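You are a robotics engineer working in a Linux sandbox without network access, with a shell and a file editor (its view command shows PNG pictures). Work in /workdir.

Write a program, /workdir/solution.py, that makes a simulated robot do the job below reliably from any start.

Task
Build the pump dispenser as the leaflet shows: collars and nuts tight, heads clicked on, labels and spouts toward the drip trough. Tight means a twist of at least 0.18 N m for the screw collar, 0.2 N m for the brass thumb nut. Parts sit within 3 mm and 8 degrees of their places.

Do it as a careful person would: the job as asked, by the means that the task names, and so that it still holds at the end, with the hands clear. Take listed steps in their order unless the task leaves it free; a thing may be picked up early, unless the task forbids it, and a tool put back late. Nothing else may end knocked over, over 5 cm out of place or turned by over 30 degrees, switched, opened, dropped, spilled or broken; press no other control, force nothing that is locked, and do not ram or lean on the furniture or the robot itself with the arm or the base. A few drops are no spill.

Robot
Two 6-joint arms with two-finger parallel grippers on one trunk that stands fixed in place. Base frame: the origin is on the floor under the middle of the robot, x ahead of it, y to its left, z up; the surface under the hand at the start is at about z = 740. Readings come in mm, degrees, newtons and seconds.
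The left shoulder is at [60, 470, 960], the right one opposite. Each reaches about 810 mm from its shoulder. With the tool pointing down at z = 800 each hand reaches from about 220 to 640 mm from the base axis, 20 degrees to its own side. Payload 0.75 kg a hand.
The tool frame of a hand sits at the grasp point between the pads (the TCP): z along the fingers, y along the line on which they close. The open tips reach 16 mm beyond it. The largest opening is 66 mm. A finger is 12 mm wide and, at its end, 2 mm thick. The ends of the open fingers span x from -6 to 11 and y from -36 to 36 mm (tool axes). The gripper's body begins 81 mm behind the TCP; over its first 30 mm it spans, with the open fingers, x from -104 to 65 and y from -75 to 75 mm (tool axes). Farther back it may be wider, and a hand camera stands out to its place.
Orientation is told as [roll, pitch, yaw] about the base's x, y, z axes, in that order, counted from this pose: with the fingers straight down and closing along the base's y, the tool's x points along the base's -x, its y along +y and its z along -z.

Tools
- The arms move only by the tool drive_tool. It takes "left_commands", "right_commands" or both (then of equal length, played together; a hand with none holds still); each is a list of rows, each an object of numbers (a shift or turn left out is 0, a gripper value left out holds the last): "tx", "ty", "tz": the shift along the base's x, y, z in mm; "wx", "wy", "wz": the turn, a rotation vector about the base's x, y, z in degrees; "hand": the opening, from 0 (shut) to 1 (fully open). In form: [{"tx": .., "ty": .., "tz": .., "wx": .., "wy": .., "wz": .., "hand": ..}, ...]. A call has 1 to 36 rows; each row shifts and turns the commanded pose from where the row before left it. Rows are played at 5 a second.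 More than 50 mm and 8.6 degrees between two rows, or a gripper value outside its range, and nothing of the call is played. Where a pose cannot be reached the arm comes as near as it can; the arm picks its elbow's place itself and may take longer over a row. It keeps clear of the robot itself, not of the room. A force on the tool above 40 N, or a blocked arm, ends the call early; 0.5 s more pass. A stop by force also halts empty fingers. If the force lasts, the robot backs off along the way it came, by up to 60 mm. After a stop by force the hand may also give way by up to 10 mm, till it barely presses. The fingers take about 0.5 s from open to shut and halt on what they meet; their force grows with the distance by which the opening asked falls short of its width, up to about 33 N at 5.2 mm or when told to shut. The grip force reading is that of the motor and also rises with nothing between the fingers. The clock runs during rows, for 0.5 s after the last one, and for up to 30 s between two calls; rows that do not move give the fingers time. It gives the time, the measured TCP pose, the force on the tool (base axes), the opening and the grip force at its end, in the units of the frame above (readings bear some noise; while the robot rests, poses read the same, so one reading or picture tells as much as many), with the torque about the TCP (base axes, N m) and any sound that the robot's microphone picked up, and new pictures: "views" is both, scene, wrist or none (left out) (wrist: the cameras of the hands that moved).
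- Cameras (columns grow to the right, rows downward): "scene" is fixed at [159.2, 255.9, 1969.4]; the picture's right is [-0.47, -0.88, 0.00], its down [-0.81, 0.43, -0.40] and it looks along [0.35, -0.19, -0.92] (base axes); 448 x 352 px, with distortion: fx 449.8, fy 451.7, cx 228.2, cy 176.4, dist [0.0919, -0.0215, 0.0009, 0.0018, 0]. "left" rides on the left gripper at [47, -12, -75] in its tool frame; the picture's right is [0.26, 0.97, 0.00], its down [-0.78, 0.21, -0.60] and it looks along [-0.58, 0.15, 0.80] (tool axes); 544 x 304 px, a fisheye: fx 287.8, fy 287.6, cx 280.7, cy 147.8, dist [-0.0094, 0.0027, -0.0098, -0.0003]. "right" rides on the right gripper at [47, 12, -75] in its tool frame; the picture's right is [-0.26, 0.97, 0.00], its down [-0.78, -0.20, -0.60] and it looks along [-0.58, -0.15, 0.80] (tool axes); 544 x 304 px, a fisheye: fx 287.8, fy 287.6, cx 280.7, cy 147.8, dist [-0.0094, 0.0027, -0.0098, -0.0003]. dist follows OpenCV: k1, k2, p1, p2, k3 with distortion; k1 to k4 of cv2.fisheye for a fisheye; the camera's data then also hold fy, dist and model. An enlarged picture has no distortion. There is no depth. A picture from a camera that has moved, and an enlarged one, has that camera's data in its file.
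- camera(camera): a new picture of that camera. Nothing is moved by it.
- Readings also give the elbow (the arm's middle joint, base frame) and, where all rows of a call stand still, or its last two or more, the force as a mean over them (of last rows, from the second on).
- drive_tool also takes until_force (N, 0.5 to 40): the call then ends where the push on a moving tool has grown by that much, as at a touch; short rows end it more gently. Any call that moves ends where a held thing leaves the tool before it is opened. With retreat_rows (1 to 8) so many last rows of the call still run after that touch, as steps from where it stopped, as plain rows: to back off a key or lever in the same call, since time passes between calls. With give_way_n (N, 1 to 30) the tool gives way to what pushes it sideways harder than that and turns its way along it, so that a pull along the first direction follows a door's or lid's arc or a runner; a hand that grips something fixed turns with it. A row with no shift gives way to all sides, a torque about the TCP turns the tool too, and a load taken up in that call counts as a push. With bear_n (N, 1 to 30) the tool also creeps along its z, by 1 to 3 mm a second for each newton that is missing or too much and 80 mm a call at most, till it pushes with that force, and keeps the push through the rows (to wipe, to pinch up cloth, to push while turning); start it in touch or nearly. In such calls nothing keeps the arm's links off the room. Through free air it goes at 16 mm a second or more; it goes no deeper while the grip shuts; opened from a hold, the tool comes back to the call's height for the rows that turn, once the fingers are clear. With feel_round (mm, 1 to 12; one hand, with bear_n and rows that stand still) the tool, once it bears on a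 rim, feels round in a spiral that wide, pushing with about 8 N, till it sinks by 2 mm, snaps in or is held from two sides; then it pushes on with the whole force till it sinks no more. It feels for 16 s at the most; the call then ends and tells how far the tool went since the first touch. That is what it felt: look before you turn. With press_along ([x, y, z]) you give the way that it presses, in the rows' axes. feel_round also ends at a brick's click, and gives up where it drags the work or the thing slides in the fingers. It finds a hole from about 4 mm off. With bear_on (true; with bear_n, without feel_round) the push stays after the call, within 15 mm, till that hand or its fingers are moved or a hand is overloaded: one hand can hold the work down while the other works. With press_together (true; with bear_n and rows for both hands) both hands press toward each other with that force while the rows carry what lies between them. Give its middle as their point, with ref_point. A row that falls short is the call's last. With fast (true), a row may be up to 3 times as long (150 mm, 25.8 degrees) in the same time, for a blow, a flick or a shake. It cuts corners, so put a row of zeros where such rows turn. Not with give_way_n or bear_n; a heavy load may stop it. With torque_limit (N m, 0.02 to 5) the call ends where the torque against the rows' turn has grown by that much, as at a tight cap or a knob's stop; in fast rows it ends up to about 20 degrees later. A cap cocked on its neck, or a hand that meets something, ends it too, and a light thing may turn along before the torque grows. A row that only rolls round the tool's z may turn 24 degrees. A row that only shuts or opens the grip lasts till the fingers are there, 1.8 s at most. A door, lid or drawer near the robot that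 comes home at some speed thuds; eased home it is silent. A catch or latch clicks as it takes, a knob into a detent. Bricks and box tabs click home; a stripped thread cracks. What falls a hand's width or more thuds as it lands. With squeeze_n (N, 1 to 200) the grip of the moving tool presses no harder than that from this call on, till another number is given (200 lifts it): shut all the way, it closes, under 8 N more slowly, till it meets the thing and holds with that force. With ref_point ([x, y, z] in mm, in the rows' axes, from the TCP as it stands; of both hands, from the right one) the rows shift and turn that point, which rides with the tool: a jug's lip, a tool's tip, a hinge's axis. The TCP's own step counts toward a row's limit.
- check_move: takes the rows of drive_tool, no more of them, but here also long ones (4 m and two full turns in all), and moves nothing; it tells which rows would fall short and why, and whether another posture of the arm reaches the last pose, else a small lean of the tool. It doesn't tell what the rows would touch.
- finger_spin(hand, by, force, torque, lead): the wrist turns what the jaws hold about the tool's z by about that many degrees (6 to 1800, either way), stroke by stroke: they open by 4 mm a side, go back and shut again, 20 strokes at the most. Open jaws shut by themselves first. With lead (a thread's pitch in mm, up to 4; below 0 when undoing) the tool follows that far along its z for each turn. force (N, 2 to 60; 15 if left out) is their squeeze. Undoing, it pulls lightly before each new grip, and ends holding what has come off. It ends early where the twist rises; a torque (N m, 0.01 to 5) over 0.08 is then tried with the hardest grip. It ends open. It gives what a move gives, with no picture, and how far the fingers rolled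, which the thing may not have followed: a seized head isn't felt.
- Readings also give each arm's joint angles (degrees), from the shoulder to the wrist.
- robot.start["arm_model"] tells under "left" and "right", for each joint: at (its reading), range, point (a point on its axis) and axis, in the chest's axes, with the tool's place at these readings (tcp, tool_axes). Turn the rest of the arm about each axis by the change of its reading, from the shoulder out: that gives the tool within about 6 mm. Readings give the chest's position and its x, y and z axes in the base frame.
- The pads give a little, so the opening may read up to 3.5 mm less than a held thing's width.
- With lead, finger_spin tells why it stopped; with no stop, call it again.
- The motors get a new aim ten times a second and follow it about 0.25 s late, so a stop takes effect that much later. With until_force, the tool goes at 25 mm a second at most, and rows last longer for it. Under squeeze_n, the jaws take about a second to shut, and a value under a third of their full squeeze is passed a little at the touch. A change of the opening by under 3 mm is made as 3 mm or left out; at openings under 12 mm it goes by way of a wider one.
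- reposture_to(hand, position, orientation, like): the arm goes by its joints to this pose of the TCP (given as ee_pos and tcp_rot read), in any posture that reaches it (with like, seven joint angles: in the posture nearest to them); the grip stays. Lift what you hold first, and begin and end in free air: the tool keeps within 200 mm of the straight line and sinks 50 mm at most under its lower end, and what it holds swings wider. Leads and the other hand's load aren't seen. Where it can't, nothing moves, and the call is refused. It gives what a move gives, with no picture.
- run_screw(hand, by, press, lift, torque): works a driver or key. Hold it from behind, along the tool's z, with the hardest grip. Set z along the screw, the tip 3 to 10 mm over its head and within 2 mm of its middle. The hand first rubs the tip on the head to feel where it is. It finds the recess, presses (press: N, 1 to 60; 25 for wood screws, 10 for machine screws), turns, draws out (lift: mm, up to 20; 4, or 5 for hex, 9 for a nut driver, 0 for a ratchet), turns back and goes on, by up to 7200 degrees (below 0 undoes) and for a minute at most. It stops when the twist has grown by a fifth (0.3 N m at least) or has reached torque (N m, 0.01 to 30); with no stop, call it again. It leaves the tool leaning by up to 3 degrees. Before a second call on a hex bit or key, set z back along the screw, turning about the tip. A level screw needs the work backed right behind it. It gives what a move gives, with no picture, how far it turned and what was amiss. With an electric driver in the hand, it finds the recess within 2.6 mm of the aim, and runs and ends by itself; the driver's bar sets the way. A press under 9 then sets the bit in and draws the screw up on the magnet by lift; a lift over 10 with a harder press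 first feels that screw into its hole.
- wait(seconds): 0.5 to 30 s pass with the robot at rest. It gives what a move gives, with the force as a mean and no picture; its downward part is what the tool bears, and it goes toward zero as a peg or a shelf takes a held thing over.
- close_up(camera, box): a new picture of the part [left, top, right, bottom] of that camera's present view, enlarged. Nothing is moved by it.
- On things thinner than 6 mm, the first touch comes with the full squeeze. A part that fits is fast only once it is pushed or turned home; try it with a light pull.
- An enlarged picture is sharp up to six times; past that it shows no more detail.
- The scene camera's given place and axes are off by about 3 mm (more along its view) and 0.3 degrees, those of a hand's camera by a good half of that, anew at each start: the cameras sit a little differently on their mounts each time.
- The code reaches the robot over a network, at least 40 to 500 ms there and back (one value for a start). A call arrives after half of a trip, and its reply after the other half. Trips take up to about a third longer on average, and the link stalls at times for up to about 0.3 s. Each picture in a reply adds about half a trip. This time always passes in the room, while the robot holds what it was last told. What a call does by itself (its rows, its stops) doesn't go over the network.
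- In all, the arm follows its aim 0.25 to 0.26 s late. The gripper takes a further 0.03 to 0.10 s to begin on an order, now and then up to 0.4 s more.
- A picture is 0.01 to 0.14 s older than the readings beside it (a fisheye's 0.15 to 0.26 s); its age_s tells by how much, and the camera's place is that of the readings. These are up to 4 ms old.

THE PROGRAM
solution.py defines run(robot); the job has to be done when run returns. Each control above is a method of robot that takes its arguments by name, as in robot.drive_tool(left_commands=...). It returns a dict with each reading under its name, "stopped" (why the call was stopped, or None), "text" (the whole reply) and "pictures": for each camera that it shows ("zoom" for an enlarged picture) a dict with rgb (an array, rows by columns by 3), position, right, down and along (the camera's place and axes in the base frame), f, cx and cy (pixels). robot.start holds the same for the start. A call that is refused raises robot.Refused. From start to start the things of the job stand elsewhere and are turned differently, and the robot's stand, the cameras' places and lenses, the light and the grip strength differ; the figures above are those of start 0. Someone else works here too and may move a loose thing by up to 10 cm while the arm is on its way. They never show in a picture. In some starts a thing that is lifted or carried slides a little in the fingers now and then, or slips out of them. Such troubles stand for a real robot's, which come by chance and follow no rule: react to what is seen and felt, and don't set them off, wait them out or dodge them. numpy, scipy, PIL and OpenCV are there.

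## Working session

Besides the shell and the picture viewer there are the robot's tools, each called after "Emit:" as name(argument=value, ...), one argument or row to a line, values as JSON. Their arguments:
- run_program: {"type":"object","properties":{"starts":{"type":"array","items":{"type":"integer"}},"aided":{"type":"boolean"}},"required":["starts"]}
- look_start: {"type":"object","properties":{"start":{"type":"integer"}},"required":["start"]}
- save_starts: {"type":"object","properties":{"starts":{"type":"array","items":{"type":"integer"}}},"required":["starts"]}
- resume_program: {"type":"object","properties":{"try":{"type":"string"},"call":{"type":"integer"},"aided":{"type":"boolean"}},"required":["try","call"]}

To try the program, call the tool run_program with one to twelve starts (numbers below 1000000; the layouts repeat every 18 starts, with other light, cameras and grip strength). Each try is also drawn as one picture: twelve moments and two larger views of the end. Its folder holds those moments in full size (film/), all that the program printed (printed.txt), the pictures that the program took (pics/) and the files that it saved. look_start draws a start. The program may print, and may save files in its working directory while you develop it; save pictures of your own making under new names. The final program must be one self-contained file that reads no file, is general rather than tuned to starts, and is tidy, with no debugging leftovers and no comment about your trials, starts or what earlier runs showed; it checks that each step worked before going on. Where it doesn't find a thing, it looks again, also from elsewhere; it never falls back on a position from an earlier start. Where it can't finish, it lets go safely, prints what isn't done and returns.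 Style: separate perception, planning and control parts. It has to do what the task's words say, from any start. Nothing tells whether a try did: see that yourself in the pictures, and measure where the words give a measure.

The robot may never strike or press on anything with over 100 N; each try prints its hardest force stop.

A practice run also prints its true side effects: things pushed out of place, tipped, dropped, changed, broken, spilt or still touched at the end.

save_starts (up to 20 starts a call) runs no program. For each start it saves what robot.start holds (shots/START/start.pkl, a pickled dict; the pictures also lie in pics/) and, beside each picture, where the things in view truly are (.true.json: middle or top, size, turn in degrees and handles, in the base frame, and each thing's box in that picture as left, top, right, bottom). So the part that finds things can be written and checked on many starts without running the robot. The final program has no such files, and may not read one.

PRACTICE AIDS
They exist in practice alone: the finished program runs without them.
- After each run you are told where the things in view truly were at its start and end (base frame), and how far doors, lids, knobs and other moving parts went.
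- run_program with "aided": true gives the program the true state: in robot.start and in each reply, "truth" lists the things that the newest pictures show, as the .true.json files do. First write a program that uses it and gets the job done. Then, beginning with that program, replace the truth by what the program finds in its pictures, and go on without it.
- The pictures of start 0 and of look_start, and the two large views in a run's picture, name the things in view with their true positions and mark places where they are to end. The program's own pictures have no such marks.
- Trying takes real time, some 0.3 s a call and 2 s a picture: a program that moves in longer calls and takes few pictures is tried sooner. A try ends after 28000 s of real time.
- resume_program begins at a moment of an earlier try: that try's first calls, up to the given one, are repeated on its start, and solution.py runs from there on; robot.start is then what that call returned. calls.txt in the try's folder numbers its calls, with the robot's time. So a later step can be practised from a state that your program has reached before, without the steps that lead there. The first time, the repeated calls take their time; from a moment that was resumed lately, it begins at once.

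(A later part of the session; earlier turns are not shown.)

Emit:
resume_program(
  try="037_start72",
  call=594,
  aided=true,
)

```text
start 72: the program ran to its end; ended at 1216 s after 9 calls; force stops 0; side effects: none; picture: runs/039_start72/film.png
truly, at the start (base frame, mm): dispenser stand middle [573.0, 53.0, 812.0], turned -85.0 degrees; drip trough middle [405.0, 40.0, 749.0], turned -104.0 degrees; shampoo flask middle [511.0, 243.0, 793.0], turned -111.0 degrees; dip tube middle [670.0, 391.0, 821.0], turned -85.0 degrees; conditioner flask middle [437.0, 247.0, 793.0], turned -67.0 degrees; dip tube middle [674.0, 331.0, 821.0], turned -85.0 degrees; body wash flask middle [589.0, 296.0, 793.0], turned -93.0 degrees; dip tube middle [679.0, 271.0, 821.0], turned -85.0 degrees; locking bar middle [641.0, -311.0, 762.0], turned -94.0 degrees; screw collar middle [396.0, -146.0, 748.0], turned -64.0 degrees; pump head middle [541.0, -118.0, 751.0], turned -113.0 degrees; screw collar middle [433.0, -206.0, 748.0], turned -99.0 degrees; pump head middle [510.0, -194.0, 751.0], turned -115.0 degrees; screw collar middle [327.0, -158.0, 748.0], turned -59.0 degrees; pump head middle [423.0, -276.0, 751.0], turned -108.0 degrees; brass thumb nut middle [358.0, -360.0, 747.0], turned -124.0 degrees
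truly, at the end (base frame, mm): dispenser stand middle [411.0, 198.0, 812.0], turned -84.0 degrees; drip trough middle [378.0, 194.0, 759.0], turned -84.0 degrees; shampoo flask middle [425.0, 266.0, 803.0], turned -84.0 degrees; dip tube middle [425.0, 267.0, 829.0], turned 38.0 degrees; conditioner flask middle [432.0, 201.0, 803.0], turned -85.0 degrees; dip tube middle [432.0, 201.0, 829.0], turned -122.0 degrees; body wash flask middle [440.0, 135.0, 803.0], turned -83.0 degrees; dip tube middle [440.0, 135.0, 829.0], turned 156.0 degrees; locking bar middle [641.0, -311.0, 762.0], turned -94.0 degrees; screw collar middle [440.0, 135.0, 853.0], turned -166.0 degrees; pump head middle [541.0, -118.0, 751.0], turned -113.0 degrees; screw collar middle [432.0, 201.0, 853.0], turned -14.0 degrees; pump head middle [510.0, -194.0, 751.0], turned -115.0 degrees; screw collar middle [425.0, 266.0, 853.0], turned 1.0 degrees; pump head middle [423.0, -276.0, 751.0], turned -108.0 degrees; brass thumb nut middle [358.0, -360.0, 747.0], turned -124.0 degrees
open39 [439.2, 138.5, 866.3] [0.3, -0.1, -2.0] [-0.04, -0.11, 0.03] 38.5 [([438.0, 136.0, 804.0], 2)]
up [436.6, 140.6, 873.9] [0.5, -1.3, -4.5] [-0.05, -0.1, -0.02] 38.5 [([437.0, 137.0, 813.0], 4)]
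twist [436.9, 140.3, 875.5] [0.5, -1.2, -4.1] [0.0, 0.02, 0.1] 38.5 [([440.0, 135.0, 803.0], 1)]
twist [437.3, 140.1, 876.5] [-0.6, 0.7, -4.4] [-0.08, -0.09, 0.14] 38.5 [([440.0, 135.0, 803.0], 0)]
twist [437.4, 139.6, 879.0] [-0.8, 0.6, -2.5] [-0.04, 0.02, 0.14] 38.5 [([440.0, 135.0, 803.0], 0)]
twist [437.7, 139.3, 879.4] [0.6, -0.1, -1.9] [-0.03, -0.06, 0.11] 38.5 [([440.0, 135.0, 803.0], 0)]
twist [438.3, 139.4, 883.7] [-3.3, 2.8, -0.8] [-0.02, -0.02, 0.11] 38.5 [([440.0, 135.0, 803.0], 0)]
twist [438.5, 139.6, 883.8] [-3.7, 4.3, -1.3] [0.03, 0.02, 0.07] 38.5 [([440.0, 135.0, 803.0], 0)]
up [438.5, 139.7, 891.5] [2.0, -1.6, -3.1] [-0.03, -0.02, 0.01] 38.5 [([440.0, 135.0, 803.0], 0)]
```

```bash
cd /workdir && dev/ev 037_start38 400 520 | grep -v "find bar False" | tail -8; n=$(dev/ev 037_start38 400 520 | grep "PICK right bar" | head -1 | awk '{print $1}'); dev/lg 037_start38 $n $((n+22)) 150 | grep -v " miss "
```

```text
 425   752 INSERT colla ck
 442   778 FINISH colla ck [-0. -0.  9.]
 482   856 DONE colla [-0.2  0.4 -0.9 -0.6 -0.2  0. ]
 482   856 PICK right bar [ 636. -202.  758.] cost 2.1 tilt 18
 496   880 SETBACK the fingers missed the locking bar
 496   880 PICK right bar [ 637. -202.  758.] cost 2.3 tilt 18
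 498   884 SETBACK the locking bar is not where it was
 498   884 RECOVER ck ['bar']
 482   856   look 0.7s  colla 0.67 d1.2/0.6 stand 0.82 d0.4/0.1 | bod75 lea97 tub64 hea82 hea86 hea83
 482   856 DONE colla [-0.2  0.4 -0.9 -0.6 -0.2  0. ]
 482   856 STEP 12 ck
 482   856 PICK right bar [ 636. -202.  758.] cost 2.1 tilt 18
 483   861   move l 360 err [-1.9 -0.5  1.5  0.2 -0.3 -0.2]  
 484   863   move l 5 err [ 0.   0.  -3.1  0.   0.5  0.3]  
 485   867   move r 432 err [ 1.3 -0.9  0.9  0.1  0.1 -0.2]  
 486   868   move r 17 err [-2.7 -0.6 -3.9 -0.3  0.4  0.1]  
 487   868   look 0.4s  bar 0.95 d4.1/0.8 | lea96 hea87
 488   871   move r 17 err [ 0.2  0.4  1.2 -0.  -0.1 -0.1]  
 489   871   look 0.1s  bar 0.94 d0.5/0.2 | lea79 hea86
 490   873   move r 12 err [-0.7  1.2  1.8  0.1 -0.   0. ]  
 491   873   look 0.1s  bar 0.93 d0.2/0.1 | lea82 hea88
 492   875   move r 2 err [ 0.6  1.4  2.6  0.1 -0.3  0.1]  
 493   875   look 0.0s  bar 0.93 d0.1/0.1 | lea82 hea88
 494   876   opening 0 200 6.6 33.0
 495   879   opening 54 54.0 0.1
 496   880   move r 29 err [-0.7 -1.1 -2.1 -0.2 -0.1  0. ]  
 496   880 SETBACK the fingers missed the locking bar
 496   880 PICK right bar [ 637. -202.  758.] cost 2.3 tilt 18
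 497   884   move r 8 err [ 0.6  1.4  2.4  0.3 -0.2 -0.2]  
 498   884   look 0.8s  bar 0.32 d0.7/0.3 | lea91 hea90 hea86
 498   884 SETBACK the locking bar is not where it was
 498   884 RECOVER ck ['bar']
 499   889   move r 437 err [-0.7 -0.2 -0.5  0.1 -0.4 -0.1]  
 500   890   move r 4 err [-1.1 -0.3 -4.8 -0.1  0.9  0.2]  
 501   890   look 0.2s  | lea98 hea95 hea95 hea95
 501   890   find bar False [ 637. -202.  758.] 13 0
 502   895   move l 207 err [-0.5 -1.8  2.2  0.2 -0.5 -0.4]  
 503   897   move r 208 err [-0.4  1.2  0.4 -0.3 -0.1  0.3]  
```

```bash
cd /workdir && rm -f view/a.png; dev/ov 037_start38 2 760 489 493 498 501; grep -h -A12 "PICK right bar" runs/03[2-7]*/log.txt | grep "PICK\|opening 0" | awk '/PICK/{printf "\n%s %s %s %s ",$(NF-3),$(NF-2),$(NF-1),$NF} /opening/{printf "%s",$6}'
```

```text
cost 5.6 tilt 30 33.1
cost 0.5 tilt 0 32.8
cost 1.2 tilt 10 33.1
cost 1.7 tilt 10 32.6
cost 0.4 tilt 0 32.9
cost 0.6 tilt 0 32.1
cost 6.9 tilt 16 33.3
cost 2.5 tilt 22 32.4
cost 0.7 tilt 0 31.1
cost 0.7 tilt 0 31.3
cost 2.4 tilt 22 31.9
cost 2.7 tilt 25 31.0
cost 2.1 tilt 18 6.6
cost 2.3 tilt 18 
cost 1.5 tilt 10 31.6
cost 1.6 tilt 10 31.7
cost 1.5 tilt 10 
cost 0.4 tilt 0 31.2
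cost 0.6 tilt 0 31.1
cost 2.6 tilt 22 31.7
cost 0.6 tilt 0 31.1
cost 2.7 tilt 25 31.1
cost 10.7 tilt 26 31.4
```

View /workdir/view/a.png

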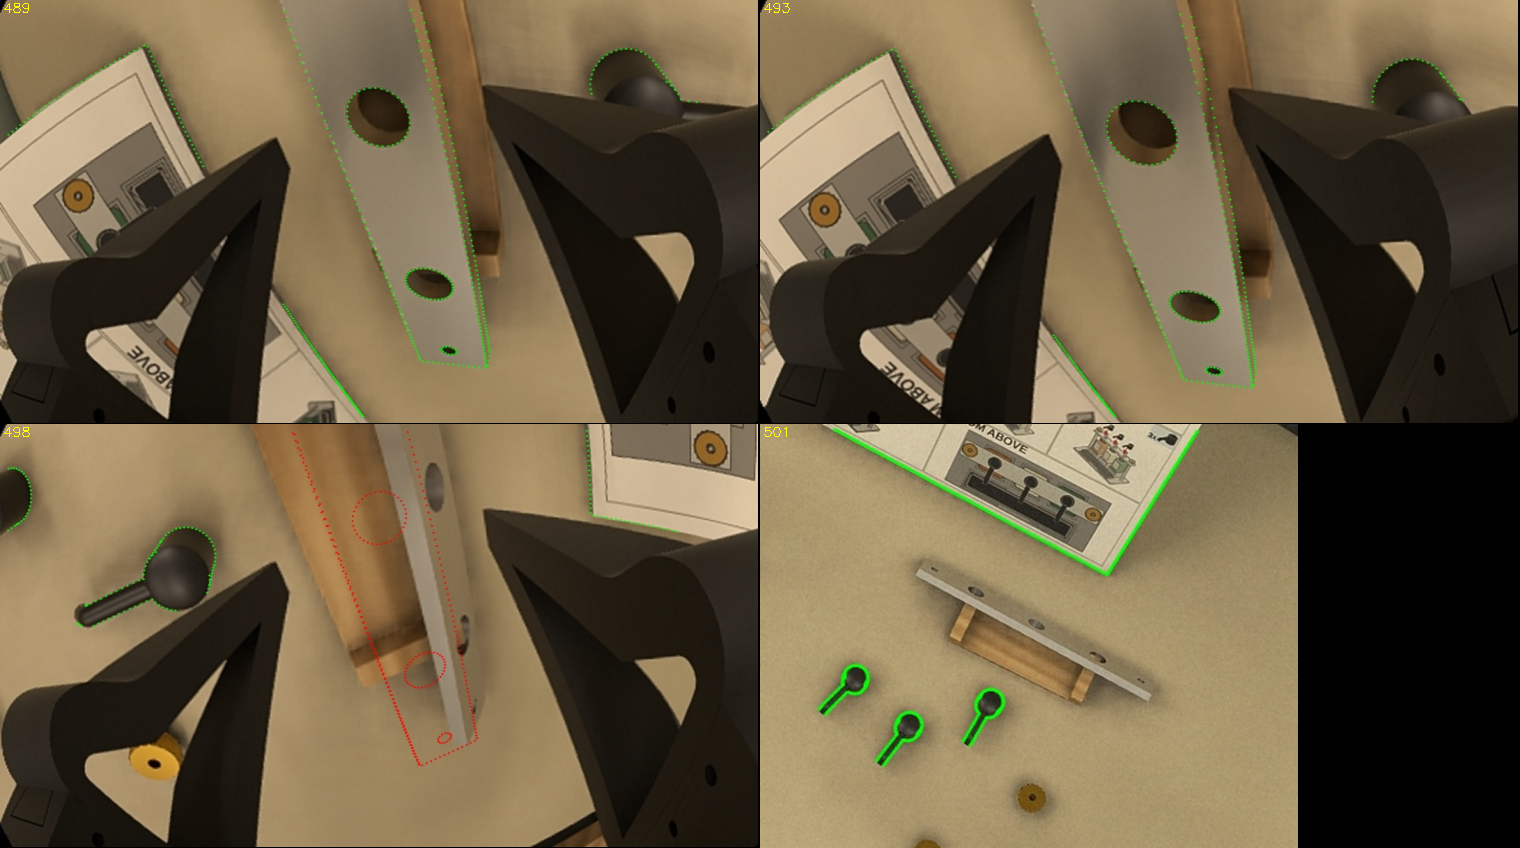

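```bash
cd /workdir && n=$(dev/ev 037_start82 | grep "FINISH head" | head -1 | awk '{print $1}'); dev/lg 037_start82 $((n-6)) $((n+45)) 190 | grep -v "move\|opening" | uniq | head -42; echo; dev/ev 037_start58 0 200 | head -40
```

```text
 887  1668 INSERT head ck
 889  1672   look 0.9s  head 0.92 d0.4/0.6 stand -1.00 d2.8/0.3 tube 0.67 d3.5/0.3 | rac76 bar80 tub66 tub70 nut78 nut61
 890  1675   miss [-0.   0.6 14.8 -0.3 -0.2  0.1] 
 891  1675   look 0.8s  head 0.89 d0.0/0.1 stand -1.00 d0.2/0.0 tube 0.58 d0.2/0.0 | rac76 sha80 bar89 tub64 tub67 nut84 nut67 col62
 891  1675   miss [ 0.2  0.6 14.9 -0.4 -0.3  0.2] 
 892  1679   miss [ 0.9 -0.1  6.2 -0.6 -0.7  0.2] 
 892  1679 FINISH head ck [ 0.2 -0.   6.2]
 896  1684   > drive_tool  heard: snap
 900  1689   look 1.0s  head 0.79 d6.2/6.1 stand 0.76 d0.9/0.1 | rac78 sha75 con58 bar85 tub67 tub69 nut82 nut60 col21 col66
 900  1689   miss [-0.1  0.7  0.1 -2.3 -1.4  5.7] 
 903  1694   look 1.2s  head 0.85 d1.8/1.8 stand 0.71 d1.7/0.2 | rac71 sha92 con57 bar89 lea83 tub66 tub62 nut67 nut70 col54 col43 col79
 903  1694   miss [ 1.   0.2 -0.6 -3.7 -2.8  5.9] 
 903  1694 SETBACK the pump head does not sit right
 903  1694   miss [ 1.   0.2 -0.6 -3.7 -2.8  5.9] 
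 906  1700   look 0.9s  head 0.85 d1.2/1.5 | rac75 bar87 tub65 tub69 nut82 nut65 col2 col42 col62
 908  1703   look 0.8s  head 0.84 d0.2/0.5 | rac76 sha78 bod63 bar91 tub65 tub72 nut80 nut63 col16 col35 col68
 910  1706   look 0.2s  head 0.86 d0.2/0.3 | rac76 sha76 bod61 bar91 tub62 tub63 nut65 col5 col50 col66
 911  1708   miss [ 0.8  0.3  0.4 -4.4 -4.8  5.9] 
 912  1710 FINISH head ck [0.8 0.3 0.4]
 915  1713   look 1.0s  head 0.85 d0.8/0.4 stand -1.00 d0.4/0.0 | rac73 bod76 con51 bar92 tub69 tub69 nut86 nut73 col21 col32 col68
 915  1713   miss [ 1.  -0.1  0.8 -4.5 -5.   0.2] 
 918  1718   look 1.3s  head 0.90 d1.5/0.7 stand 0.71 d1.2/0.1 | rac74 sha92 bod76 con56 bar89 lea96 tub68 tub63 nut73 nut73 col52 col51 col81
 918  1718   miss [ 1.4 -0.2  0.1 -4.6 -5.7  0.2] 
 918  1718 SETBACK the pump head does not sit right
 918  1718   miss [ 1.4 -0.2  0.1 -4.6 -5.7  0.2] 
 921  1724   look 1.0s  head 0.86 d0.8/0.3 | rac74 bod69 bar92 tub66 tub72 nut82 nut66 col18 col40 col64
 923  1727   look 0.8s  head 0.86 d0.2/0.3 | rac74 bod70 bar91 tub64 tub62 nut77 nut69 col26 col26 col68
 925  1730   look 0.2s  head 0.85 d0.3/0.1 | rac77 bod73 con55 bar92 tub31 tub49 tub49 nut61 col5 col42 col71
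 926  1733   miss [ 1.2 -0.2  0.3 -4.9 -5.4  0.2] 
 927  1734 FINISH head ck [ 1.2 -0.2  0.3]
 930  1737   look 1.0s  head 0.85 d0.6/0.5 stand -1.00 d0.7/0.1 | rac72 bod70 bar90 tub64 tub68 nut81 nut68 col27 col42 col68
 930  1737   miss [ 1.2 -0.3  0.3 -4.6 -5.   0.3] 
 933  1742   look 1.2s  head 0.90 d1.1/0.6 stand 0.75 d0.8/0.2 | rac73 sha91 bod75 con52 bar88 lea96 tub63 tub61 nut70 nut72 col53 col58 col82
 933  1742   miss [ 1.5 -0.2 -0.4 -4.3 -5.3  0.2] 
 933  1742 SETBACK the pump head does not sit right
 933  1742   miss [ 1.5 -0.2 -0.4 -4.3 -5.3  0.2] 
 936  1748   look 1.0s  head 0.85 d1.0/0.3 | rac74 bod73 bar89 tub67 tub67 nut80 nut65 col26 col45 col66

  18    29 PICK left shamp [371. 188. 740.] cost 0.2 tilt 0
  33    54 SETDOWN [466.1 428.3] 
  33    54 PICK left condi [562. 233. 740.] cost 0.3 tilt 0
  48    79 SETDOWN [565.4 546.1] 
  48    79 PICK left troug [393.  43. 740.] cost 0.5 tilt 0
  63   105 SETDOWN [324.8 240.5] 
  63   105 DRAG left [580.9  38.6 740. ] -32 [-97.1  70.5   0. ] tilt 32 y -0
  71   125   stand [480.5 114.3 740. ] -39 40
  71   125 DRAG left [480.5 114.3 740. ] -39 [-40.1  44.6   0. ] tilt 0 y -0
  78   141   stand [434.3 158.1 740. ] -40 -24
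  78   141 PICK left troug [325. 240. 740.] cost 5.4 tilt 0
  81   148 SETBACK the drip trough is not where it was
  81   148 RECOVER ck ['troug']
  84   154   find troug 0.88 [252. 259. 740.] -39 0
  84   154 PICK left troug [252. 259. 740.] cost 2.3 tilt 18
  99   176 SETDOWN [326.3 237.4] 
  99   176 PICK left troug [326. 237. 740.] cost 5.4 tilt 0
 108   190 INSERT troug ck
 110   194 SETBACK the stand is not where it was
 110   194 RECOVER ck ['stand']
 112   198   find stand 0.73 [437. 157. 740.] -40 0
 118   208 SETDOWN [364.3 519.5] 
 118   208 PICK left troug [364. 519. 740.] cost 5.3 tilt 0
 127   221 INSERT troug ck
 143   241 FINISH troug ck [ 0.1  0.2 -0.1]
 153   262 DONE troug [-0.   1.3 -0.8  0.1  0.9  0.1]
 155   266   label shamp 167 -> -13
 155   266 PICK left shamp [473. 427. 740.] cost 0.4 tilt 0
 164   278 INSERT shamp ck
 166   282 SETBACK the stand is not where it was
 166   282 RECOVER ck ['stand']
 168   287   find stand 0.77 [437. 158. 740.] -40 0
 174   296 SETDOWN [386.2 509.4] 
 179   305   label shamp -74 -> -74
 179   305 PICK left shamp [386. 509. 740.] cost 0.4 tilt 0
 188   317 INSERT shamp ck
 190   322 SETBACK the stand is not where it was
 190   322 RECOVER ck ['stand']
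 192   326   find stand 0.76 [437. 158. 740.] -40 0
 198   336 SETDOWN [385.9 512. ] 
```

```bash
cd /workdir && rm -f view/a.png; dev/ov 037_start58 3 520 110 129 166; dev/lg 037_start58 109 167 190 | grep "^ 110\|^ 129\|^ 166" | grep look;  grep -n -B6 -A3 "  >" runs/037_start58/log.txt | cut -c1-200 | head -40; tail -12 runs/037_start58/log.txt | cut -c1-200
```

```text
 110   194   look 0.3s  troug 0.92 d1.7/0.3 stand -1.00 d3.2/0.4 | rac67
 129   226   look 0.5s  troug 0.95 d0.7/0.4 stand 0.72 d0.6/0.3 | rac63
 166   282   look 0.6s  shamp 0.78 d1.0/0.4 stand -1.00 d1.0/0.1 | rac79 bod80 tub61
557- 431   720   move l 338 err [-1.2 -3.6  2.2 -0.  -0.3 -0.2]  
558- 432   720   look 0.7s  shamp 0.79 d0.6/0.3 stand -1.00 d0.3/0.2 | rac82 bod80 tub61
559- 432   720 SETBACK the stand is not where it was
560- 432   720 GAVE UP
561- 433   724   move l 20 err [ 4.6  0.3 23.3 -0.9 -1.8  0.6]  
562- 434   724   look 0.1s  shamp 0.73 d7.5/4.3 | rac56 bod89 tub66
563: 435   727   > drive_tool  stopped in row 8 (left hand): the force on the tool passed its limit at 52 N (the readings are from after the stop); the commanded pose is now the measured one
564- 435   727 SETBACK the left arm stopped: stopped in row 8 (left hand): the force on the tool passed its limit at 52 N (the readings are from after the stop); the commanded pose is now the measured
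565- 436   730   move l 186 err [ 6.6 -5.9  1.1 -0.7 -0.3 -0.3]  
566- 438   734   move l 216 err [ 2.4 -2.2 -8.1 -0.2  0.9 -0.3]  
 430   715 INSERT shamp ck
 431   720   move l 338 err [-1.2 -3.6  2.2 -0.  -0.3 -0.2]  
 432   720   look 0.7s  shamp 0.79 d0.6/0.3 stand -1.00 d0.3/0.2 | rac82 bod80 tub61
 432   720 SETBACK the stand is not where it was
 432   720 GAVE UP
 433   724   move l 20 err [ 4.6  0.3 23.3 -0.9 -1.8  0.6]  
 434   724   look 0.1s  shamp 0.73 d7.5/4.3 | rac56 bod89 tub66
 435   727   > drive_tool  stopped in row 8 (left hand): the force on the tool passed its limit at 52 N (the readings are from after the stop); the commanded pose is now the measured one
 435   727 SETBACK the left arm stopped: stopped in row 8 (left hand): the force on the tool passed its limit at 52 N (the readings are from after the stop); the commanded pose is now the measured one
 436   730   move l 186 err [ 6.6 -5.9  1.1 -0.7 -0.3 -0.3]  
 438   734   move l 216 err [ 2.4 -2.2 -8.1 -0.2  0.9 -0.3]  
 438   734 END left [ 0.3 -0.1  0.2 -0.5 -2.4  2.6  0.   0.  -0.  -2.9  0.6 -0. ] right [-1.   0.  -0.4  1.6  0.5 -2.9  0.   0.  -0.3  0.   0.  -0. ]
```

View /workdir/view/a.png

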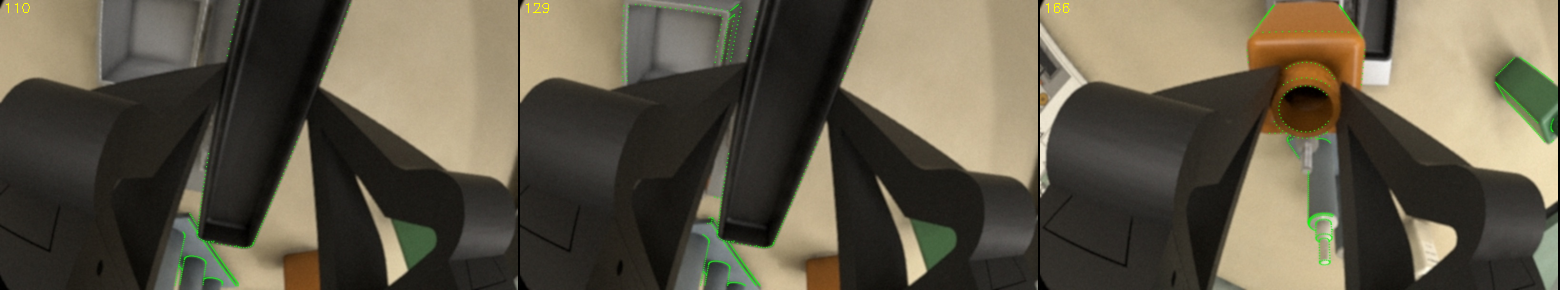

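```bash
cd /workdir && wc -l src/*
```

```text
   271 src/a_geometry.py
   291 src/b_parts.py
   261 src/c_view.py
   207 src/d_world.py
   244 src/e_eyes.py
   499 src/f_plan.py
   197 src/g_arm.py
   245 src/h_robot.py
   121 src/i_fasten.py
   200 src/j_job.py
  2536 total
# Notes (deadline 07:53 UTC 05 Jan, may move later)
Leaflet: 1 stand, 2 trough into seat in front of pockets, 3 flasks (orange left(+y), white mid, green right; labels to trough), 4 tubes, 5 collars, 6 bar, 7 two nuts, 8 heads (spouts to trough).
truth lists omit the second nut. dev/tab.py prints layouts. dev/montage.py out cols scale files.
Arm: upper 306, forearm 300, wrist->TCP 200. Stand is beyond straight-down reach of both arms.
```

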